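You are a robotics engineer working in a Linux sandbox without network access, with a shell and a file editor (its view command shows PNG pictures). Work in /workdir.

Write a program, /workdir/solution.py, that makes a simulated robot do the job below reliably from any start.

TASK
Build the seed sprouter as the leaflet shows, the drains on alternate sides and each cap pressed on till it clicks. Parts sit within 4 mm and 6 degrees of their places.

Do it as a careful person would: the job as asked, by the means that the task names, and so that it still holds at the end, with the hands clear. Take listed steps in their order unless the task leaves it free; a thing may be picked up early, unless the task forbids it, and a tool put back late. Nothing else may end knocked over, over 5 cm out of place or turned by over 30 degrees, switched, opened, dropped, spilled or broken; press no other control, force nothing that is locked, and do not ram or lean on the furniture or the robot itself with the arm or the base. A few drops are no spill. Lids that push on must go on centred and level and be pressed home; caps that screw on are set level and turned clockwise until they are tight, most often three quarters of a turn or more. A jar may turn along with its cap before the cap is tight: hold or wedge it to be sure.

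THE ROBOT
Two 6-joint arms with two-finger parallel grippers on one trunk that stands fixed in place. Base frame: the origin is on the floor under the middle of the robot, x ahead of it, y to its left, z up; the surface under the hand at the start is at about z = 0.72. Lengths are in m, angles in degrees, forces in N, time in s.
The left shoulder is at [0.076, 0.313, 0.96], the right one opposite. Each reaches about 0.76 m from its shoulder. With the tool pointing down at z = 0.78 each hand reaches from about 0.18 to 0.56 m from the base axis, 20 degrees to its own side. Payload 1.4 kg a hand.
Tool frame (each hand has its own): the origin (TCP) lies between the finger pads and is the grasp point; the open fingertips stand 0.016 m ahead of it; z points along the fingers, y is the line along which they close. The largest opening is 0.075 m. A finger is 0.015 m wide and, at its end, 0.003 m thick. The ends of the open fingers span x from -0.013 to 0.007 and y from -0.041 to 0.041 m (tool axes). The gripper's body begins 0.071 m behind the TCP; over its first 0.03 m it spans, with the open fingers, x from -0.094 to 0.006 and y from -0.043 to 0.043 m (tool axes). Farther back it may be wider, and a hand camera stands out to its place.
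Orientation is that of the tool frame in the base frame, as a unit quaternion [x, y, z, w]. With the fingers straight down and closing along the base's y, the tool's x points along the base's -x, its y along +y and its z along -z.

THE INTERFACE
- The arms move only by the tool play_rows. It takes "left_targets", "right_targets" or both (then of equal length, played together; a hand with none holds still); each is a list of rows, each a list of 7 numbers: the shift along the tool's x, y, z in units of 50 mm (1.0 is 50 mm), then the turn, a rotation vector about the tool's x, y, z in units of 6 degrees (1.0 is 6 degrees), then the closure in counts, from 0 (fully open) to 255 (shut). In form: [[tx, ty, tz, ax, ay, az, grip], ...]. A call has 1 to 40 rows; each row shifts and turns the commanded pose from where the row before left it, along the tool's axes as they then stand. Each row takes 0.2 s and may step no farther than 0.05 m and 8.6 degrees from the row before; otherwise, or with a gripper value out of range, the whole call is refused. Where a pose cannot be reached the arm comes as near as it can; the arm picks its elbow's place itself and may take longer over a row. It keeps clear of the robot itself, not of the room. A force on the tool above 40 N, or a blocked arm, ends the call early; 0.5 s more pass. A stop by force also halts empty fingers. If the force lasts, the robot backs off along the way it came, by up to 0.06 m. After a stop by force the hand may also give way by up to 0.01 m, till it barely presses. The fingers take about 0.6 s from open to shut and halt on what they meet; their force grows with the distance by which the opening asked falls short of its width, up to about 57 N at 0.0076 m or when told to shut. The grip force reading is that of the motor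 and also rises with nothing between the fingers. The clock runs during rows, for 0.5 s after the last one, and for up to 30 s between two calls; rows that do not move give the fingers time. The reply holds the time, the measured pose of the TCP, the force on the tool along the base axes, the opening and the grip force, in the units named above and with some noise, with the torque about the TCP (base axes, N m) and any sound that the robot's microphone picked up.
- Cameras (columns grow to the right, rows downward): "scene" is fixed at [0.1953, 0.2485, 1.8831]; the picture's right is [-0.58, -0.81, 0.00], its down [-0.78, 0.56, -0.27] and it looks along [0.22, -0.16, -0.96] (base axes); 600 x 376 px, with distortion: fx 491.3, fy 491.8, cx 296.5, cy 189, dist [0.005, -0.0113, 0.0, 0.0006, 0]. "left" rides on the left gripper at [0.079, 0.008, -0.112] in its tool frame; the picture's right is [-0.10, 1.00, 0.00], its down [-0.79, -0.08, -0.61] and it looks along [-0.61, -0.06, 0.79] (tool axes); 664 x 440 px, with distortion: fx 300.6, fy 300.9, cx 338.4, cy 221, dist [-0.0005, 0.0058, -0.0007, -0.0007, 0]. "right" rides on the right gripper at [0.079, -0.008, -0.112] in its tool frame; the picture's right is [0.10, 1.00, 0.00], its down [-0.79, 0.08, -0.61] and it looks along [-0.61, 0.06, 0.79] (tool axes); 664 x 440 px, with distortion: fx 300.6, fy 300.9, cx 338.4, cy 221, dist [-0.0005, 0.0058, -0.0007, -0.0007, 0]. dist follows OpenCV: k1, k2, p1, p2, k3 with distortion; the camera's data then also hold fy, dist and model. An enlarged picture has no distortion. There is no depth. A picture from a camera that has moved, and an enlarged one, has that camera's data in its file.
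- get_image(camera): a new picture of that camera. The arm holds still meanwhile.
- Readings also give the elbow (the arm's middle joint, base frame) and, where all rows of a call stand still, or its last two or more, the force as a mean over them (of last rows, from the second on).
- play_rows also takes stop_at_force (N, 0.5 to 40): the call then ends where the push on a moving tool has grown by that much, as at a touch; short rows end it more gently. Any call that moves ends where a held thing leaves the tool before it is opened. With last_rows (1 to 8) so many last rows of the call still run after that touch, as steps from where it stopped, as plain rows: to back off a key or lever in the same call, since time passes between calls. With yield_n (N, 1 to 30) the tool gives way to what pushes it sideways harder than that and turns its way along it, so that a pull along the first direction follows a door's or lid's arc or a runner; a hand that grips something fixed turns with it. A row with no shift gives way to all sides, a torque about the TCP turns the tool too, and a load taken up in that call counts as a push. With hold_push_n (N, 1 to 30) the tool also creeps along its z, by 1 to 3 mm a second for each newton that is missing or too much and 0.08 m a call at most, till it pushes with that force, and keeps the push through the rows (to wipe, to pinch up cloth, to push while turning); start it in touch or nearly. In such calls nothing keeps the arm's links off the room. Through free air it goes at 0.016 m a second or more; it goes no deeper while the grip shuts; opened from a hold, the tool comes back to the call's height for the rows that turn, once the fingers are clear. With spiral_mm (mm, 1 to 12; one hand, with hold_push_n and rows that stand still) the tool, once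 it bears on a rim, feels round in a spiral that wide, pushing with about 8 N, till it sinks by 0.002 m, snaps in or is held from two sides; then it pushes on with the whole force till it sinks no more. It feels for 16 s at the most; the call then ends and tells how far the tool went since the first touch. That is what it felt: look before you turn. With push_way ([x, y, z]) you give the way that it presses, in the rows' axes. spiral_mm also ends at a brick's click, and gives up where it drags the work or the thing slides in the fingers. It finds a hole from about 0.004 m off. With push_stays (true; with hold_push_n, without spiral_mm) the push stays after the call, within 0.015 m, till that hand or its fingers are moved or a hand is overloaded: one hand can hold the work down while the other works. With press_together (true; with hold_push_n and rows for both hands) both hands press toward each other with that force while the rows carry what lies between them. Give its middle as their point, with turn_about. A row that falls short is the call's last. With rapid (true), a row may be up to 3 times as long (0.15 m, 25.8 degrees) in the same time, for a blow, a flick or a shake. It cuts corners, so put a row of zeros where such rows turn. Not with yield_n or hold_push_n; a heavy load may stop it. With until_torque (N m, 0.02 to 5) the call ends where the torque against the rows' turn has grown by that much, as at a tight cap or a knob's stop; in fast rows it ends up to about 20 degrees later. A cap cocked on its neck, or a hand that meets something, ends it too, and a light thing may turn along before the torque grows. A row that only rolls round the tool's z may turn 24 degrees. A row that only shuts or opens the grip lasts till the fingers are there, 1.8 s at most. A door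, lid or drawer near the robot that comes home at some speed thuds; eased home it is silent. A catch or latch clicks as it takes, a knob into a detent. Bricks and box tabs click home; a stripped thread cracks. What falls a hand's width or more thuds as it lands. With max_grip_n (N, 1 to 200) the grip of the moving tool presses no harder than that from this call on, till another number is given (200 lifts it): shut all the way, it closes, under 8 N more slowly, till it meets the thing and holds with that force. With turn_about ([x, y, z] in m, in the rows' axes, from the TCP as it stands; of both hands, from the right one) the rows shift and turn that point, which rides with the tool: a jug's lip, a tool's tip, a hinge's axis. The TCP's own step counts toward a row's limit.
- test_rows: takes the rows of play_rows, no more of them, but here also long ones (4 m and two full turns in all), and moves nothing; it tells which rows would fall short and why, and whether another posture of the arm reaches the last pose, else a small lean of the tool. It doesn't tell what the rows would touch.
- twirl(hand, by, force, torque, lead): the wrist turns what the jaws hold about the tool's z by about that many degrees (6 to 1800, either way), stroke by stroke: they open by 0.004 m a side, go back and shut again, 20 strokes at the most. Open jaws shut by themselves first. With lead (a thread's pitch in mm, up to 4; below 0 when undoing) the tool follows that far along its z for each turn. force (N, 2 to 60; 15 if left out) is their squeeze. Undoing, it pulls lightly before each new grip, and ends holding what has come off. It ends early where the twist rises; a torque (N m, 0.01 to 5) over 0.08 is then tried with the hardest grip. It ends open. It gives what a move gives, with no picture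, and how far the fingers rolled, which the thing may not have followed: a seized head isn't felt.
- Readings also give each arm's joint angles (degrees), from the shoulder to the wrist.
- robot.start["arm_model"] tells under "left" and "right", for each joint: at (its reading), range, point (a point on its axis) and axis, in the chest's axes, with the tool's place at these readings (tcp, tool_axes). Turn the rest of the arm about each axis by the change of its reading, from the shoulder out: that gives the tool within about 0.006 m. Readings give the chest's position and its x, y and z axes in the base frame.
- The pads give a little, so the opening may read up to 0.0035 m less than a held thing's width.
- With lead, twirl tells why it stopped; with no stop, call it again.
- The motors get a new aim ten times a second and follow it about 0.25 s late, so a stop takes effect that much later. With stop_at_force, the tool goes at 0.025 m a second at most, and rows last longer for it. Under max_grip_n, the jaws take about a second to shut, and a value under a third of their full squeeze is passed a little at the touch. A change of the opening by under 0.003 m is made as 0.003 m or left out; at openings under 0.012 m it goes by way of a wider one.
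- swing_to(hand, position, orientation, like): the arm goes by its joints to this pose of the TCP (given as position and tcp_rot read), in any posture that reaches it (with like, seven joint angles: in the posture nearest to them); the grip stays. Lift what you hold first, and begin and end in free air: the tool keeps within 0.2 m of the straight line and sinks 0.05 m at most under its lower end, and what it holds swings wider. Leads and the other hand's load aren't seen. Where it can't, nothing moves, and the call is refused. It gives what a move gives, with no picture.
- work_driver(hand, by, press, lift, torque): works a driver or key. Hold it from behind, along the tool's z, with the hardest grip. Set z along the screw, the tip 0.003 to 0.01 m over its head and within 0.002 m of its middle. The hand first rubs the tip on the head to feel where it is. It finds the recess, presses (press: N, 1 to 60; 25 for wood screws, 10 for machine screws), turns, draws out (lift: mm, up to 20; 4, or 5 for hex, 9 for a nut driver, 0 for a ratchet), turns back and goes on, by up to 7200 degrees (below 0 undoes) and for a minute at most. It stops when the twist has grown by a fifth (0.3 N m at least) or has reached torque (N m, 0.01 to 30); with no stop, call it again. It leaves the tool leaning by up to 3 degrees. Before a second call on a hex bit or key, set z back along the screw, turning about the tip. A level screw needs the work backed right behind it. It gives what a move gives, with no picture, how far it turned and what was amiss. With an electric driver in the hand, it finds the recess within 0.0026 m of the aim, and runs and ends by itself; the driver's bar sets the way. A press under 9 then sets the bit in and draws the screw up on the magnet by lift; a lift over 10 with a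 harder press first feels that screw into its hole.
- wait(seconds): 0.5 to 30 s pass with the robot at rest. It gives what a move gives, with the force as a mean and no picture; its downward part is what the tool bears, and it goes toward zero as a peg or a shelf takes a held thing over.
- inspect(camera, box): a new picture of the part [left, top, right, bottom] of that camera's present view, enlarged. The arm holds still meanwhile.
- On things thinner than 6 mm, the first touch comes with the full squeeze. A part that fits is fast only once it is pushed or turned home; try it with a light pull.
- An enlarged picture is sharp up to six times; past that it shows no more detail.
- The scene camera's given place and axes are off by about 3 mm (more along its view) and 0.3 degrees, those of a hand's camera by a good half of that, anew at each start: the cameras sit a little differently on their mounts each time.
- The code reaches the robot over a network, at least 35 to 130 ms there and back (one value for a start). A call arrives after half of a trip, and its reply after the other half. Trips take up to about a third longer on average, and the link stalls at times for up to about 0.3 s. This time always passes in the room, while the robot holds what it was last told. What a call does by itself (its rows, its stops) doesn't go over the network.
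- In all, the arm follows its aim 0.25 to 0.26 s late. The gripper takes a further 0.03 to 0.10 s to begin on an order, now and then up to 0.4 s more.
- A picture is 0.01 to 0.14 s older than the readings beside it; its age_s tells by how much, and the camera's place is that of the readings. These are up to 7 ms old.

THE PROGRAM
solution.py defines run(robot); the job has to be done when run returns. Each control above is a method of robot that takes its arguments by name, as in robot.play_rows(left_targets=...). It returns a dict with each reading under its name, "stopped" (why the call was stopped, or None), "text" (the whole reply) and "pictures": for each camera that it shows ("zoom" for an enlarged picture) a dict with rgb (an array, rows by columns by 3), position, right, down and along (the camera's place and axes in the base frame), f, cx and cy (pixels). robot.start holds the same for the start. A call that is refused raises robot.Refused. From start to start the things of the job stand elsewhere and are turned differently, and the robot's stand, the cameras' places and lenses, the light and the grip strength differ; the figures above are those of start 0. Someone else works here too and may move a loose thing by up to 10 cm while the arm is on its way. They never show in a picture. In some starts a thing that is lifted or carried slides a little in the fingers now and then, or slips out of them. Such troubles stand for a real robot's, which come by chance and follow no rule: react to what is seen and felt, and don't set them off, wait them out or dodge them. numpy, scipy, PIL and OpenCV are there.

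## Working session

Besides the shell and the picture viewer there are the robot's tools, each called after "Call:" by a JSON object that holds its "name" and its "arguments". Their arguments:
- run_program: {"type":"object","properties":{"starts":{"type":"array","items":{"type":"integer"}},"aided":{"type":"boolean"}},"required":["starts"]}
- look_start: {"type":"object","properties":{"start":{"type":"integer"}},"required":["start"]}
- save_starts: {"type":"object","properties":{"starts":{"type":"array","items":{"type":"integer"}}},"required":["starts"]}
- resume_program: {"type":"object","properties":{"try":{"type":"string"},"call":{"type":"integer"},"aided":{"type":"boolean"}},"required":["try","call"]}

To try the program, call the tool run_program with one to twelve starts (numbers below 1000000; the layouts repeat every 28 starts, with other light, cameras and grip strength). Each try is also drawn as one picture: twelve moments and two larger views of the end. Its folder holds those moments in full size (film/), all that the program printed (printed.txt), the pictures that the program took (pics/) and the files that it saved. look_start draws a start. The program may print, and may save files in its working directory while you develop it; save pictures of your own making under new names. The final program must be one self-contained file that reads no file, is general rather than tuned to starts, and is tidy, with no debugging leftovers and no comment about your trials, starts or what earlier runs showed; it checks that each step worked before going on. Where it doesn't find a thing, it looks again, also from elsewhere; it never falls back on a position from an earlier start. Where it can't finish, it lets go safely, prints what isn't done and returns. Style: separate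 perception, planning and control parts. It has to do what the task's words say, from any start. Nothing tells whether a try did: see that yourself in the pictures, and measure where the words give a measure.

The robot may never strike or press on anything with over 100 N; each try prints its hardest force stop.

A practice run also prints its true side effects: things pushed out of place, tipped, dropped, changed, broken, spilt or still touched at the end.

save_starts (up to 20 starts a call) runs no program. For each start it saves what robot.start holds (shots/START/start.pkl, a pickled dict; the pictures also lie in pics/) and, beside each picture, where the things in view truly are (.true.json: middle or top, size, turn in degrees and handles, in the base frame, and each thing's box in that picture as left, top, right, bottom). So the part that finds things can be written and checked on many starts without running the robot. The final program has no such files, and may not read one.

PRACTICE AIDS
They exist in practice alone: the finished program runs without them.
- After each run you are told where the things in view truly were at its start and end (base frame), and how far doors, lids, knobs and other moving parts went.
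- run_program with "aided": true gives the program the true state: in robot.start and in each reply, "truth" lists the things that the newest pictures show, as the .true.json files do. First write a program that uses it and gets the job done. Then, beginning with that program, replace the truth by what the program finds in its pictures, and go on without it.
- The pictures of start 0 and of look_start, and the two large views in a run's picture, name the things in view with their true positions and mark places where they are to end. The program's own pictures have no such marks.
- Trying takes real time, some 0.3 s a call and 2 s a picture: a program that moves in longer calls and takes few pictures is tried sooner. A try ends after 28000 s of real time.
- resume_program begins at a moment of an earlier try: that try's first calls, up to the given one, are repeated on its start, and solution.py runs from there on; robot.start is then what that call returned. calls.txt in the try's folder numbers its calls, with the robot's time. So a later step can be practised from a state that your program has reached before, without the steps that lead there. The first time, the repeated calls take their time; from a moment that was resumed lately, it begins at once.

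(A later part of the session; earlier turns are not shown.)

```bash
cd /workdir && cat dev/p2_fit.py dev/p3_find.py
```

```text
# ======================================================================================
# Perception
# ======================================================================================


# Each colour's range of hue (degrees), saturation and value.
COLOURS = {"red": ((-22, 14), (0.45, 1), (0.2, 1)), "yellow": ((36, 64), (0.5, 1), (0.4, 1)),
           "wood": ((16, 46), (0.33, 0.9), (0.12, 0.85)), "green": ((72, 150), (0.35, 1), (0.1, 1)),
           "blue": ((190, 230), (0.4, 1), (0.15, 1)), "white": ((-30, 330), (0, 0.22), (0.35, 1))}


def to_hsv(rgb):
    hsv = cv2.cvtColor(np.clip(rgb, 0, 1).astype(np.float32), cv2.COLOR_RGB2HSV)
    hsv[..., 0] = (hsv[..., 0] + 30) % 360 - 30
    return hsv


def resemblance(tones, colour):
    """From 0 to 1: how well these tones pass for the colour, in shade or sheen too."""
    if colour == "wood":
        return np.maximum(resemblance(tones, "yellow"), resemblance(tones, "white"))
    hue, saturation, value = np.moveaxis(to_hsv(tones ** 2), -1, 0)
    if colour == "white":
        return np.clip((0.5 - saturation) / 0.15, 0, 1) * np.clip((value - 0.12) / 0.1, 0, 1)
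    low, high = COLOURS[colour][0]
    return np.clip((saturation - 0.12) / 0.13, 0, 1) * (hue > low - 20) * (hue < high + 15)


class Picture:
    """A camera's view: its lens, the best guess of its true pose, its pixels, and what the grippers hide."""

    def __init__(self, data, camera):
        self.camera = camera
        self.rgb = np.asarray(data["rgb"])
        self.height, self.width = self.rgb.shape[:2]
        u, _, v = np.linalg.svd(np.column_stack([data["right"], data["down"], data["along"]]))
        self.read_pose = pose(u @ v, data["position"])
        self.pose = self.read_pose
        self.focal = np.array([data["f"], data.get("fy", data["f"])], float)
        self.centre = np.array([data["cx"], data["cy"]], float) - 0.5
        self.lens = np.array(data.get("dist", np.zeros(5)), float)
        self.tones = cv2.GaussianBlur(np.sqrt(self.rgb.astype(np.float32) / 255), (0, 0), 0.6)
        self.hidden = np.zeros((self.height, self.width), np.uint8)

    def moved(self, frame):
        """The same lens at another pose, to foresee what it would show."""
        view = copy.copy(self)
        view.pose, view.hidden = frame, np.zeros_like(self.hidden)
        return view

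    @property
    def eye(self):
        return self.pose[:3, 3]

    def project(self, points):
        local = apply(inverse(self.pose), points)
        depth = np.maximum(local[..., 2], 5 * MM)
        x, y = local[..., 0] / depth, local[..., 1] / depth
        k1, k2, p1, p2, k3 = self.lens
        r = np.minimum(x * x + y * y, 3.0)
        gain = 1 + r * (k1 + r * (k2 + r * k3))
        return np.stack([x * gain + p2 * r + 2 * (p1 * x * y + p2 * x * x) * (r < 3),
                         y * gain + p1 * r + 2 * (p2 * x * y + p1 * y * y) * (r < 3)], -1) * self.focal + self.centre

    def rays(self, pixels):
        plain = (np.asarray(pixels, float).reshape(-1, 1, 2) - self.centre) / self.focal
        plain = cv2.undistortPoints(plain, np.eye(3), self.lens).reshape(-1, 2)
        ways = np.c_[plain, np.ones(len(plain))] @ self.pose[:3, :3].T
        return ways / np.linalg.norm(ways, axis=1)[:, None]

    def on_level(self, pixels, z):
        ways = self.rays(pixels)
        return self.eye + ways * ((z - self.eye[2]) / np.minimum(ways[:, 2], -0.02))[:, None]

    def shows(self, pixels, border=3):
        column, row = np.round(np.clip(pixels, -1, 1e4)).astype(int).T
        inside = (column >= border) & (column < self.width - border) & (row >= border) & (row < self.height - border)
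        return inside & (self.hidden[np.clip(row, 0, self.height - 1), np.clip(column, 0, self.width - 1)] == 0)

    def hide(self, hulls, margin):
        """Marks convex bodies (corner points in the base frame), grown by the margin, as hiding."""
        for corners in hulls:
            depth = apply(inverse(self.pose), corners)[:, 2]
            if depth.min() > 15 * MM:
                outline = cv2.convexHull(np.clip(self.project(corners), -5000, 5000).round().astype(np.int32))
                cv2.fillConvexPoly(self.hidden, outline, 1)
                cv2.polylines(self.hidden, [outline], True, 1, max(1, int(2 * margin * self.focal[0] / depth.mean())))


def sample(image, pixels):
    pixels = pixels.astype(np.float32)
    return cv2.remap(image, pixels[..., 0], pixels[..., 1], cv2.INTER_LINEAR, borderMode=cv2.BORDER_REPLICATE)


def visible_edges(picture, shape, frame, others=()):
    """The part's edge points (base frame) that should show, with their tangents and kinds."""
    eye = apply(inverse(frame), picture.eye)
    points, tangents, kinds = shape.edges(eye)
    keep = ~shape.hides(points, eye)
    points = apply(frame, points)
    for other, other_frame in others:
        back = inverse(other_frame)
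        keep &= ~other.hides(apply(back, points), apply(back, picture.eye))
    keep &= picture.shows(picture.project(points)) & ((points - picture.eye) @ picture.pose[:3, 2] > 20 * MM)
    return points[keep], tangents[keep] @ frame[:3, :3].T, kinds[keep]


class EdgeEvidence:
    """For each visible edge point of a part: the picture's edges across it, and how a step moves it."""

    CANDIDATES = 5

    def __init__(self, picture, shape, frame, doubt, others):
        points, tangents, self.kinds = visible_edges(picture, shape, frame, others)
        self.count = len(points)
        if not self.count:
            return
        pixels = picture.project(points)
        along = picture.project(points + 0.1 * MM * tangents) - pixels
        along /= np.linalg.norm(along, axis=1)[:, None] + 1e-12
        across = np.c_[-along[:, 1], along[:, 0]]
        slope = np.stack([((picture.project(points + 0.01 * MM * axis) - pixels) * across).sum(1) / (0.01 * MM)
                          for axis in np.eye(3)], 1)
        self.jacobian = np.c_[slope, np.cross(points - frame[:3, 3], slope)]
        sway = np.sqrt(np.einsum("ni,ij,nj->n", self.jacobian, doubt, self.jacobian))
        per_mm = float(np.median(np.linalg.norm(slope, axis=1))) * MM
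        self.grain = max(1.0, per_mm / 3.5)
        self.reach = float(np.clip(2.5 * np.percentile(sway, 80), 4, 45 * self.grain))
        self.jacobian /= self.grain
        self.worth = np.where(self.kinds == MAIN, 1.0, 0.6)
        back, aside = inverse(frame), slope / np.linalg.norm(slope, axis=1)[:, None] * 0.8 * MM
        covered = [shape.hides(apply(back, points + way * aside), apply(back, picture.eye), behind=True) for way in (-1, 1)]
        self._find_candidates(picture, pixels, along, across, per_mm, covered, shape.colour)

    def _find_candidates(self, picture, pixels, along, across, per_mm, covered, colour):
        gap = int(round(2 * self.grain))
        width = max(3, int(round(2.2 * per_mm)))
        pad = max(gap, width)
        offsets = np.arange(-int(2 * self.reach) - pad, int(2 * self.reach) + pad + 1) * 0.5
        line = pixels[:, None] + across[:, None] * offsets[None, :, None]
        profile = np.mean([sample(picture.tones, line + along[:, None] * a) for a in (-3, -1.5, 0, 1.5, 3)], axis=0)
        size = len(offsets)

        def part(shift):
            return profile[:, pad + shift:size - pad + shift]

        response = np.linalg.norm(part(gap) - part(-gap), axis=2)
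        groove = np.minimum(part(width).sum(2), part(-width).sum(2)) - part(0).sum(2)
        smooth = (part(width) + part(-width)).sum(2) / 2 - part(0).sum(2)
        ring = self.kinds == RING
        response[ring] = np.maximum(smooth, 0)[ring]
        peaks = np.zeros_like(response)
        peaks[:, 1:-1] = response[:, 1:-1] * ((response[:, 1:-1] > response[:, :-2]) & (response[:, 1:-1] >= response[:, 2:]))
        peaks[ring] *= (groove > 0.3 * smooth)[ring]
        coloured = resemblance(profile, colour)
        tint = np.maximum(covered[0][:, None] * coloured[:, :-2 * pad], covered[1][:, None] * coloured[:, 2 * pad:])
        tint = np.where((covered[0] | covered[1])[:, None], 0.4 + 0.6 * tint, 1.0).astype(np.float32)
        best = np.clip(np.argsort(-peaks * tint, axis=1)[:, :self.CANDIDATES], 1, peaks.shape[1] - 2)
        rows = np.arange(len(peaks))[:, None]
        before, at, after = response[rows, best - 1], response[rows, best], response[rows, best + 1]
        fine = np.clip(0.5 * (before - after) / np.minimum(before - 2 * at + after, -1e-9), -0.5, 0.5)
        self.offsets = offsets[pad + best] + 0.5 * fine
        strength = peaks[rows, best] ** 2
        found = pixels[:, None] + across[:, None] * self.offsets[..., None]
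        shown = picture.shows(found.reshape(-1, 2), 1).reshape(best.shape)
        self.weights = strength / (strength + 0.016 ** 2) * tint[rows, best] * shown
        self.offsets = (self.offsets / self.grain).astype(np.float32)

    def likeness(self, steps, width, stride=1):
        """For each step, edge point and candidate: how well they agree."""
        moved = (steps @ self.jacobian[::stride].T).astype(np.float32)
        miss = self.offsets[None, ::stride] - moved[:, :, None]
        return self.weights[::stride] * np.exp(-0.5 * np.minimum((miss / width) ** 2, 40))

    def gain(self, steps, width, stride):
        return 0.25 * stride * np.log(self.likeness(steps, width, stride).max(2) + 0.25) @ self.worth[::stride]

    def normal_equations(self, steps, width):
        like = self.likeness(steps, width)
        share = like / (like.sum(2, keepdims=True) + 0.15) * (self.worth / (4 * max(width, 0.7) ** 2))[:, None]
        return (self.jacobian.T * share.sum(2)[:, None]) @ self.jacobian, (share * self.offsets).sum(2) @ self.jacobian


class Fit:
    """A fitted pose, what the picture tells of it, and the share of each kind of edge that was found.

    Information and pull are the two sides of the normal equations for the step from the guess.
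    """

    def __init__(self, guess, frame, information, pull, kinds, support):
        self.guess, self.frame, self.information, self.pull = guess, frame, information, pull
        self.seen = int((kinds == MAIN).sum())
        self.main, self.minor, self.rings = (float(support[kinds == kind].mean()) if (kinds == kind).sum() > 5 else 0.0
                                             for kind in (MAIN, MINOR, RING))


def fit_edges(picture, shape, guess, doubt, others=()):
    """Fits the part's pose to the edges in the picture. Doubt is the covariance of the guess."""
    belief = np.linalg.inv(doubt)
    frame, search = guess, doubt
    result = Fit(guess, guess, np.zeros((6, 6)), np.zeros(6), np.zeros(0), np.zeros(0))
    for turn in range(3):
        evidence = EdgeEvidence(picture, shape, frame, search, others)
        if evidence.count < 12:
            break
        home, reach = step_between(frame, guess), evidence.reach / evidence.grain

        def merit(steps, width, stride=1):
            away = steps - home
            return evidence.gain(steps, width, stride) - 0.5 * np.einsum("ki,ij,kj->k", away, belief, away)

        steps, widths = np.zeros((1, 6)), (1.2, 0.8, 0.6, 0.6)
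        if turn == 0 and reach > 4.5:
            draws = np.random.default_rng(0).standard_normal((1500, 6)) * np.linspace(0.2, 1.1, 1500)[:, None]
            draws = draws @ np.linalg.cholesky(search).T
            coarse = max(1.5, reach / 7)
            ranked = np.argsort(-merit(draws, coarse, max(1, evidence.count // 130)))
            steps, widths = np.vstack([steps, draws[ranked[:15]]]), np.geomspace(coarse, 0.6, 12)
        for width in widths:
            information, pull = evidence.normal_equations(steps, width)
            steps = np.linalg.solve(information + belief, (pull + belief @ home)[..., None])[..., 0]
        best = int(np.argmax(merit(steps, 0.8)))
        frame = nudged(frame, steps[best])
        result = Fit(guess, frame, information[best], (information[best] + belief) @ step_between(guess, frame),
                     evidence.kinds, evidence.likeness(steps[best:best + 1], 1.0)[0].max(1))
        search = np.linalg.inv(information[best] + belief)
    return result
TABLE_LOW, TABLE_HIGH = np.array([0.13, -0.62]), np.array([0.93, 0.80])


def colour_masks(picture):
    """Where each colour shows, once the camera's cast is taken out."""
    rgb = cv2.GaussianBlur(picture.rgb.astype(np.float32) / 255, (0, 0), 0.6)
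    grey = rgb[(rgb.min(2) > 0.72 * rgb.max(2)) & (rgb.min(2) > 0.3)]
    if len(grey) > 2000:
        cast = np.median(grey, axis=0)
        rgb = rgb * (cast.mean() / cast)
    hsv = to_hsv(rgb)
    return {name: cv2.inRange(hsv, *np.array(ranges, float).T) // 255 for name, ranges in COLOURS.items()}


class TopView:
    """A picture laid out on a level plane, with the direction and strength of its edges."""

    CELL = 2.5 * MM

    def __init__(self, picture, z):
        self.z = z
        grid = np.stack(np.meshgrid(*(np.arange(a, b, self.CELL) for a, b in zip(TABLE_LOW, TABLE_HIGH)), [z]), -1)[:, :, 0]
        self.pixels = picture.project(grid)
        ahead = (grid - picture.eye) @ picture.pose[:3, 2] > 30 * MM
        self.shown = (picture.shows(self.pixels.reshape(-1, 2)).reshape(ahead.shape) & ahead).astype(np.uint8)
        self.shown = cv2.erode(self.shown, np.ones((3, 3), np.uint8)).astype(np.float32)
        top = cv2.GaussianBlur(sample(picture.tones, self.pixels), (0, 0), 0.5)
        dx, dy = (cv2.Sobel(top, cv2.CV_32F, a, 1 - a, scale=1 / 8) for a in (1, 0))
        xx, yy, xy = (dx * dx).sum(2), (dy * dy).sum(2), (dx * dy).sum(2)
        self.doubled = np.dstack([xx - yy, 2 * xy]) * (self.shown / (xx + yy + 0.012 ** 2))[..., None]

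    def rectangles(self, half_x, half_y, count):
        """The best places for a rectangle of this size: (score, frame), best first."""
        height, width = self.shown.shape
        best, best_yaw = np.zeros((height, width), np.float32), np.zeros((height, width), np.float32)
        for yaw in np.arange(0, 90 if half_x == half_y else 180, 6) * DEG:
            score = self._score(yaw, half_x, half_y)
            best_yaw[score > best] = yaw
            best = np.maximum(best, score)
        best = cv2.GaussianBlur(best, (0, 0), 1.0)
        found = []
        for _ in range(count):
            _, score, _, (column, row) = cv2.minMaxLoc(best)
            found.append((score, upright(*(TABLE_LOW + self.CELL * np.array([column, row])), TABLE, best_yaw[row, column])))
            cv2.circle(best, (column, row), int(20 * MM / self.CELL), 0, -1)
        return found

    def _score(self, yaw, half_x, half_y):
        height, width = self.shown.shape
        size = int(math.hypot(height, width))
        warp = cv2.getRotationMatrix2D((width / 2, height / 2), yaw / DEG, 1)
        warp[:, 2] += ((size - width) / 2, (size - height) / 2)
        aligned = self.doubled @ np.array([math.cos(2 * yaw), math.sin(2 * yaw)], np.float32)
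        aligned, shown = (cv2.warpAffine(image, warp, (size, size)) for image in (aligned, self.shown))
        sides = []
        for sign, axis, across, along in ((1, 1, half_x, half_y), (-1, 0, half_y, half_x)):
            window = (1, int(1.8 * along / self.CELL))[::sign]
            share = cv2.blur(shown, window)
            line = (cv2.blur(np.maximum(sign * aligned, 0) ** 3, window) + 0.06) / (share + 0.2) * 1.2
            line = cv2.dilate(line, np.ones((1, 5)[::sign], np.uint8))
            sides += [np.roll(line, way * round(across / self.CELL), axis) for way in (-1, 1)]
        return cv2.warpAffine(np.prod(sides, axis=0) ** 0.25, warp, (width, height), flags=cv2.WARP_INVERSE_MAP)

    def share(self, mask, frame, half):
        """The share of a square's shown area that the mask covers."""
        steps = np.linspace(-half, half, 12)
        points = apply(frame, np.stack(np.meshgrid(steps, steps, [0.0]), -1).reshape(-1, 3))
        cells = ((points[:, :2] - TABLE_LOW) / self.CELL)[None]
        shown = sample(self.shown, cells)
        return float((sample(mask, sample(self.pixels, cells)) * shown).sum() / (shown.sum() + 20))


def rectangle_sightings(picture, masks, shapes):
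    """Where the larger parts may stand: (shape, pixel, height of that pixel's point, yaw), best first."""
    sightings = []
    for z, half_x, half_y, colours, least in ((44, 64, 64, ("green", "blue", "white"), 0.5), (9, 65, 65, ("white",), 0.5),
                                              (8, 58, 45, ("wood",), 0.25)):
        group = [s for s in shapes if s.colour in colours and s is not DIVIDER and (s.size[2] > 41 * MM) == (z > 40)]
        if group:
            view = TopView(picture, TABLE + z * MM)
            for score, frame in view.rectangles(half_x * MM, half_y * MM, 12):
                pixel = picture.project(frame[:3, 3] + z * MM * UP)
                sightings += [(score, shape, pixel, z * MM, yaw_of(frame)) for shape in group
                              if score > 0.42 and view.share(masks[shape.colour], frame, 40 * MM) > least]
    return [sighting[1:] for sighting in sorted(sightings, key=lambda sighting: -sighting[0])]


def cap_sightings(picture, masks, shapes):
    """Spots of a cap's colour and size, in the form of rectangle_sightings."""
    sightings = []
    for shape in (shape for shape in shapes if shape in CAPS):
        _, _, stats, centres = cv2.connectedComponentsWithStats(masks[shape.colour] & (1 - picture.hidden))
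        for area, pixel in zip(stats[1:, cv2.CC_STAT_AREA], centres[1:]):
            place = picture.on_level(pixel, TABLE + shape.middle[2])[0]
            way = place - picture.eye
            slant = way @ picture.pose[:3, 2] / length(way)
            expected = shape.size[0] * shape.size[2] * 1.15 * (picture.focal[0] / length(way)) ** 2 / slant ** 3
            if 0.45 < area / expected < 1.7 and np.all((place[:2] > TABLE_LOW) & (place[:2] < TABLE_HIGH)):
                sightings.append((shape, pixel, shape.middle[2], 0.0))
    return sightings
```

```bash
cd /workdir && cat dev/p4_world.py
```

```text
class Part:
    """One part. Its frame is in the base frame, or in the tool frame while a hand holds it."""

    def __init__(self, shape, frame, states):
        self.shape, self.frame, self.states = shape, frame, states
        self.hand = None
        self.built = False


class World:
    """A Kalman filter over the parts' poses and over how far the hands and cameras are from their readings.

    A hand's error is made of offsets of its joints, a fixed offset in its own frame, and a sway
    that fades and is drawn anew as the arm moves. Its camera sits a little off its given mount.
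    """

    JOINTS = np.diag((np.array([0.4, 0.7, 0.8, 0.8, 0.8, 1.5]) * DEG) ** 2)
    OFFSET = spread(4 * MM, 3 * DEG)
    SWAY = spread(2 * MM, 0.7 * DEG)
    SWAY_FADES = 45 * DEG
    MOUNT = np.eye(3) * (1.5 * MM) ** 2
    PINCHED = spread((MM, 0.3 * MM, MM), (0.5 * DEG, DEG, 0.5 * DEG))
    FIT_FLAW = spread(0.25 * MM, 0.15 * DEG)
    FIT_TRUST = 0.3

    def __init__(self, start):
        self.doubt = np.zeros((0, 0))
        self.states = {hand: self._grow(block_diag(self.JOINTS, self.OFFSET, self.SWAY)) for hand in HANDS}
        self.states["scene"] = self._grow(spread(4 * MM, 0.3 * DEG))
        self.mount_states = {hand: self._grow(self.MOUNT) for hand in HANDS}
        self.error = np.zeros(len(self.doubt))
        self.parts, self.read, self.opening, self.force = [], {}, {}, {}
        self.note(start)
        self.lens = {camera: Picture(data, camera) for camera, data in start["pictures"].items()}
        self.given_mount = {hand: inverse(self.read[hand]) @ self.lens[hand].read_pose for hand in HANDS}

    def _grow(self, doubt):
        self.doubt = block_diag(self.doubt, doubt) if len(self.doubt) else doubt
        return np.arange(len(self.doubt) - len(doubt), len(self.doubt))

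    def _remap(self, states, rows, noise):
        """Replaces these states by linear combinations of all states, plus noise."""
        change = np.eye(len(self.doubt))
        change[states] = rows
        self.doubt = change @ self.doubt @ change.T
        self.doubt[np.ix_(states, states)] += noise

    def _rows(self, states, block):
        rows = np.zeros((6, len(self.doubt)))
        rows[:, states] = block
        return rows

    def note(self, reply):
        """Takes in the readings of a reply."""
        for hand in HANDS:
            read = pose(Rotation.from_quat(reply[hand + "_tcp_rot"]).as_matrix(), reply[hand + "_position"])
            moved = length(self.joints(hand) - ARMS[hand].solve(read)) if hand in self.read else 0.0
            if moved > 0.3 * DEG:
                kept, sway = math.exp(-moved / self.SWAY_FADES), self.states[hand][12:]
                self.error[sway] *= kept
                self._remap(sway, self._rows(sway, kept * np.eye(6)), (1 - kept ** 2) * self.SWAY)
            self.read[hand], self.opening[hand] = read, reply[hand + "_opening"]
            self.force[hand] = np.array(reply[hand + "_force"])

    def joints(self, hand):
        return ARMS[hand].solve(self.read[hand])

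    def _error_basis(self, hand, read):
        turn = read[:3, :3]
        return np.hstack([ARMS[hand].jacobian(ARMS[hand].solve(read)), block_diag(turn, turn), np.eye(6)])

    def tool(self, hand, read=None):
        """Where the tool truly is, now or at another reading."""
        read = self.read[hand] if read is None else read
        return nudged(read, self._error_basis(hand, read) @ self.error[self.states[hand]])

    def reading_for(self, hand, tool):
        """The reading at which the tool is truly at this pose."""
        read = self.read[hand]
        for _ in range(2):
            read = tool @ inverse(self.tool(hand, read)) @ read
        return read

    def mount(self, hand):
        return shifted(self.given_mount[hand], self.error[self.mount_states[hand]])

    def camera_pose(self, camera):
        if camera in HANDS:
            return self.tool(camera) @ self.mount(camera)
        return nudged(self.lens[camera].read_pose, self.error[self.states[camera]])

    def frame(self, part):
        return self.tool(part.hand) @ part.frame if part.hand else part.frame

    def bodies(self, without=()):
        return [(part.shape, self.frame(part)) for part in self.parts if part not in without]

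    def loose(self, shape=None):
        return [part for part in self.parts if not part.built and not part.hand and shape in (None, part.shape)]

    def held(self, hand):
        return next((part for part in self.parts if part.hand == hand), None)

    def mask(self, picture, tools=None):
        """Marks what the arms hide in the picture, where they are or with their tools at the given poses."""
        for hand in HANDS:
            tool = (tools or {}).get(hand, self.tool(hand))
            picture.hide([apply(tool, hull) for hull in gripper_hulls(self.opening[hand])],
                         (1.5 if hand == picture.camera else 2) * MM)
            if hand != picture.camera:
                picture.hide(ARMS[hand].hulls(ARMS[hand].solve(self.reading_for(hand, tool))), 10 * MM)
        return picture

    def view(self, camera):
        """What the camera should show now."""
        return self.mask(self.lens[camera].moved(self.camera_pose(camera)))

    def adopt(self, camera, data):
        """Makes a picture of a camera's reply."""
        picture = Picture(data, camera)
        if camera in HANDS:
            self.read[camera] = picture.read_pose @ inverse(self.given_mount[camera])
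        picture.pose = self.camera_pose(camera)
        return self.mask(picture)

    def _tool_rows(self, hand, point):
        """How the states move a point that rides on a hand."""
        return self._rows(self.states[hand], lever(self.tool(hand)[:3, 3], point) @ self._error_basis(hand, self.read[hand]))

    def _camera_rows(self, camera, point):
        """How the states move a point that rides on a camera."""
        if camera not in HANDS:
            return self._rows(self.states[camera], lever(self.camera_pose(camera)[:3, 3], point))
        rows = self._tool_rows(camera, point)
        rows[:3, self.mount_states[camera]] = self.tool(camera)[:3, :3]
        return rows

    def _part_rows(self, part):
        if not part.hand:
            return self._rows(part.states, np.eye(6))
        turn = self.tool(part.hand)[:3, :3]
        return self._rows(part.states, block_diag(turn, turn)) + self._tool_rows(part.hand, self.frame(part)[:3, 3])

    def _seen_rows(self, camera, part):
        return self._part_rows(part) - self._camera_rows(camera, self.frame(part)[:3, 3])

    def camera_doubt(self, camera, point):
        rows = self._camera_rows(camera, point)
        return rows @ self.doubt @ rows.T

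    def seen_doubt(self, camera, part, slack=None):
        """The covariance of the part's pose as this camera sees it, were it loosened by the slack."""
        rows = self._seen_rows(camera, part)
        doubt = rows @ self.doubt @ rows.T + self.FIT_FLAW
        return doubt if slack is None else doubt + rows[:, part.states] @ slack @ rows[:, part.states].T

    def absorb(self, picture, part, fit):
        """Corrects all states by a fit of this part in this picture."""
        rows, information = self._seen_rows(picture.camera, part), self.FIT_TRUST * fit.information
        pull = self.FIT_TRUST * fit.pull + information @ step_between(self.frame(part), fit.guess)
        gain = self.doubt @ rows.T @ np.linalg.inv(np.eye(6) + information @ self.seen_doubt(picture.camera, part))
        change = gain @ pull
        self.doubt -= gain @ information @ rows @ self.doubt
        self.doubt = (self.doubt + self.doubt.T) / 2
        self.error += change[:len(self.error)]
        for other in self.parts:
            other.frame = nudged(other.frame, change[other.states])
        picture.pose = self.camera_pose(picture.camera)

    def add(self, shape, frame, doubt):
        self.parts.append(Part(shape, frame, self._grow(doubt)))
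        return self.parts[-1]

    def loosen(self, part, doubt):
        """The part may have moved by this much."""
        self.doubt[np.ix_(part.states, part.states)] += doubt

    def reset(self, part, frame, doubt):
        """Forgets what was known of the part's pose."""
        part.frame = frame
        self._remap(part.states, 0.0, doubt)

    def hand_over(self, part, hand):
        """From now on the part rides on this hand, or with None stands in the room, where it is now."""
        frame, rows = self.frame(part), self._part_rows(part)
        if hand:
            back = self.tool(hand)[:3, :3].T
            rows = block_diag(back, back) @ (rows - self._tool_rows(hand, frame[:3, 3]))
            frame = inverse(self.tool(hand)) @ frame
        part.hand, part.frame = hand, frame
        self._remap(part.states, rows, 0.0)

    def pinch(self, part, hand, grasp):
        """The hand has shut on the part near this grasp, and so has centred it and laid it flat to the pads."""
        self.hand_over(part, hand)
        ideal = inverse(grasp)
        spin = np.outer(ideal[:3, 2], ideal[:3, 2]) * (part.shape is LID)
        to_part = lever(PADS, ideal[:3, 3])
        kept = to_part @ block_diag(np.diag([1.0, 0.0, 1.0]), np.diag([0.0, 1.0, 0.0]) + spin) @ np.linalg.inv(to_part)
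        part.frame = nudged(ideal, kept @ step_between(ideal, part.frame))
        noise = self.PINCHED + block_diag(np.zeros((3, 3)), spin * (2 * DEG) ** 2)
        self._remap(part.states, self._rows(part.states, kept), to_part @ noise @ to_part.T)


def slide(part, scale=1.0):
    """How far a held part may have slid between the pads."""
    to_part = lever(PADS, part.frame[:3, 3])
    return to_part @ spread((3 * MM, 0.3 * MM, 3 * MM), (0.4 * DEG, 5 * DEG, 0.4 * DEG)) @ to_part.T * scale ** 2


def on_table(shape, shift, turn):
    """The doubt about a part that stands level, if it may be shifted and turned by this much."""
    return spread((shift, shift, 0.15 * MM), (0.1 * DEG, 0.1 * DEG, turn if shape.period else 0.1 * DEG))


def nudge(part):
    """How far a standing part may have been pushed."""
    return on_table(part.shape, 3 * MM, 2 * DEG)


def shown_share(picture, shape, frame, others=()):
    """The share of the part's main edges, of those facing the camera, that the picture should show."""
    eye = apply(inverse(frame), picture.eye)
    points, _, kinds = shape.edges(eye)
    facing = (kinds[~shape.hides(points, eye)] == MAIN).sum()
    return (visible_edges(picture, shape, frame, others)[2] == MAIN).sum() / max(facing, 1)


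class Eyes:
    """Takes pictures, finds parts in them and keeps the world up to date."""

    FEWEST, FEWEST_TO_MOVE = 16, 36

    def __init__(self, robot, world):
        self.robot, self.world = robot, world

    def picture(self, camera):
        return self.world.adopt(camera, self.robot.get_image(camera=camera)["pictures"][camera])

    def close_up(self, camera, points, margin):
        """An enlarged picture round these points, as far as they are in view."""
        view = self.world.view(camera)
        size = np.array([view.width, view.height], float)
        pixels = view.project(points)
        pad = margin * view.focal[0] / length(points.mean(0) - view.eye)
        low, high = np.clip(pixels.min(0) - pad, 0, size), np.clip(pixels.max(0) + pad, 0, size)
        half = size / 2 * np.clip(((high - low) / size).max(), 1 / 6, 1)
        if half[0] > 0.45 * size[0]:
            return self.picture(camera)
        middle = np.clip((low + high) / 2, half, size - half)
        box = [int(round(value)) for value in np.r_[middle - half, middle + half]]
        return self.world.adopt(camera, self.robot.inspect(camera=camera, box=box)["pictures"]["zoom"])

    def fit(self, picture, part, slack=None, least=0.5):
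        """Fits a known part. Tells whether it was there, or None if too little of it should show.

        Slack is how far the part may have been displaced; it counts only if the picture speaks for it.
        """
        world = self.world
        frame, others = world.frame(part), world.bodies(without=[part])
        fit = fit_edges(picture, part.shape, frame, 2 * world.seen_doubt(picture.camera, part), others)
        fewest = self.FEWEST if part.shape in CAPS else self.FEWEST_TO_MOVE
        if slack is not None and fit.seen >= fewest and fit.main < 0.88:
            wider = fit_edges(picture, part.shape, frame, 2 * world.seen_doubt(picture.camera, part, slack), others)
            if wider.seen >= fewest and wider.main > max(fit.main + 0.1, least + 0.08):
                world.loosen(part, slack)
                fit = wider
        if fit.seen < (self.FEWEST if fit.main >= least else fewest):
            return None
        if fit.main < least:
            return False
        world.absorb(picture, part, fit)
        return True

    def look(self, camera, part, slack=None, least=0.5):
        """Measures the part in an enlarged picture. Tells what fit tells."""
        world = self.world
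        points, _, kinds = visible_edges(world.view(camera), part.shape, world.frame(part), world.bodies(without=[part]))
        if (kinds == MAIN).sum() < self.FEWEST:
            return None
        sway = np.sqrt(np.diag(world.seen_doubt(camera, part, slack))[:3]).max()
        return self.fit(self.close_up(camera, points, 5 * MM + 2.5 * sway), part, slack, least)

    def compare(self, camera, part, base):
        """Measures a held part and the base under it in one picture. Tells what fit tells of each."""
        corners = np.vstack([apply(self.world.frame(each), each.shape.corners) for each in (part, base)])
        picture = self.close_up(camera, corners, 8 * MM)
        there = self.fit(picture, base, nudge(base))
        return self.fit(picture, part, slide(part)), there

    def follow(self, camera, top):
        """Seeks the stack's top part round its last place, and moves all built parts with it. Tells whether it was found."""
        world, picture = self.world, self.picture(camera)
        stack = [part for part in world.parts if part.built or part is top]
        height = FLOOR * MM if top.shape is LID else top.shape.size[2]
        for _, frame in TopView(picture, top.frame[2, 3] + height).rectangles(64 * MM, 64 * MM, 8):
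            turn = wrap(yaw_of(frame) - yaw_of(top.frame), 90 * DEG)
            guess = upright(*frame[:2, 3], top.frame[2, 3], yaw_of(top.frame) + turn)
            fit = fit_edges(picture, top.shape, guess, spread(5 * MM, (DEG, DEG, 3 * DEG)), world.bodies(without=stack))
            if length((guess - top.frame)[:3, 3]) < 0.14 and fit.seen >= 60 and fit.main > 0.75 and fit.minor > 0.45:
                change = levelled(fit.frame, 0.0) @ inverse(levelled(top.frame, 0.0))
                for part in stack:
                    part.frame = change @ part.frame
                    world.loosen(part, nudge(part))
                return True
        return False

    def in_view(self, camera, part):
        """Whether the camera should see enough of a standing part to tell if it is there."""
        return self._well_shown(self.world.view(camera), part.shape, part.frame, [part], 0.4)

    def scan(self, camera, wanted):
        """Looks over all that the camera shows for the wanted shapes, and adds those it finds."""
        world, picture = self.world, self.picture(camera)
        known, wanted, masks = list(world.parts), list(wanted), colour_masks(picture)
        self._confirm_all(picture, rectangle_sightings(picture, masks, set(wanted)), wanted)
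        known = [part for part in known if part.shape not in CAPS and self._well_shown(picture, part.shape, world.frame(part), [part])]
        for part in sorted(known, key=lambda part: length(world.frame(part)[:3, 3] - picture.eye))[:2]:
            self.look(camera, part)
        picture.pose = world.camera_pose(camera)
        self._confirm_all(picture, cap_sightings(picture, masks, set(wanted)), wanted)

    def _confirm_all(self, picture, sightings, wanted):
        for sighting in sightings:
            if sighting[0] in wanted and self._confirm(picture, *sighting):
                wanted.remove(sighting[0])

    def _well_shown(self, picture, shape, frame, without=(), share=0.62):
        way = frame[:3, 3] - picture.eye
        return -way[2] > 0.42 * length(way) and shown_share(picture, shape, frame, self.world.bodies(without)) > share

    def _confirm(self, picture, shape, pixel, height, yaw):
        """Checks a sighting, first in its own picture and then in an enlarged one, and adds the part."""
        world = self.world
        picture.pose = world.camera_pose(picture.camera)
        place = picture.on_level(pixel, TABLE + height)[0]
        guess = upright(place[0], place[1], TABLE, yaw)
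        unsure = world.camera_doubt(picture.camera, place)
        if self._taken(shape, guess, math.sqrt(unsure[0, 0] + unsure[1, 1])) or not self._well_shown(picture, shape, guess):
            return False
        ray = (place - picture.eye) / (place - picture.eye)[2]
        doubt = 2 * block_diag(np.outer(ray, ray) * unsure[2, 2], unsure[3:5, 3:5], 0.0)
        doubt += spread((4 * MM, 4 * MM, 0.5 * MM), (0.2 * DEG, 0.2 * DEG, 3 * DEG))
        if shape not in CAPS:
            rough = fit_edges(picture, shape, guess, doubt, world.bodies())
            if rough.main < 0.45:
                return False
            guess, doubt = rough.frame, np.linalg.inv(0.03 * rough.information + np.linalg.inv(doubt))
        close = self.close_up(picture.camera, apply(guess, shape.corners), 10 * MM)
        fit = fit_edges(close, shape, guess, doubt, world.bodies())
        if shape in TRAYS:
            fits = sorted((fit_edges(close, shape, fit.frame @ pose(rot_z(turn * 90 * DEG)), spread(MM, 0.5 * DEG), world.bodies())
                           for turn in range(4)), key=lambda fit: -fit.rings)
            if fits[0].rings < 1.4 * fits[1].rings:
                return False
            fit = fits[0]
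        if fit.seen < 30 or fit.main < 0.66 or shape not in CAPS and fit.minor < 0.45:
            return False
        world.absorb(close, world.add(shape, levelled(fit.frame, TABLE), on_table(shape, 60 * MM, 20 * DEG)), fit)
        return True

    def _taken(self, shape, frame, doubt):
        """Whether a known part stands at that place."""
        for other, other_frame in self.world.bodies():
            apart = length((frame - other_frame)[:2, 3])
            if apart < 0.4 * (shape.size[0] + other.size[0]) + (2 * doubt if other is shape else 0):
                return True
        return False
```

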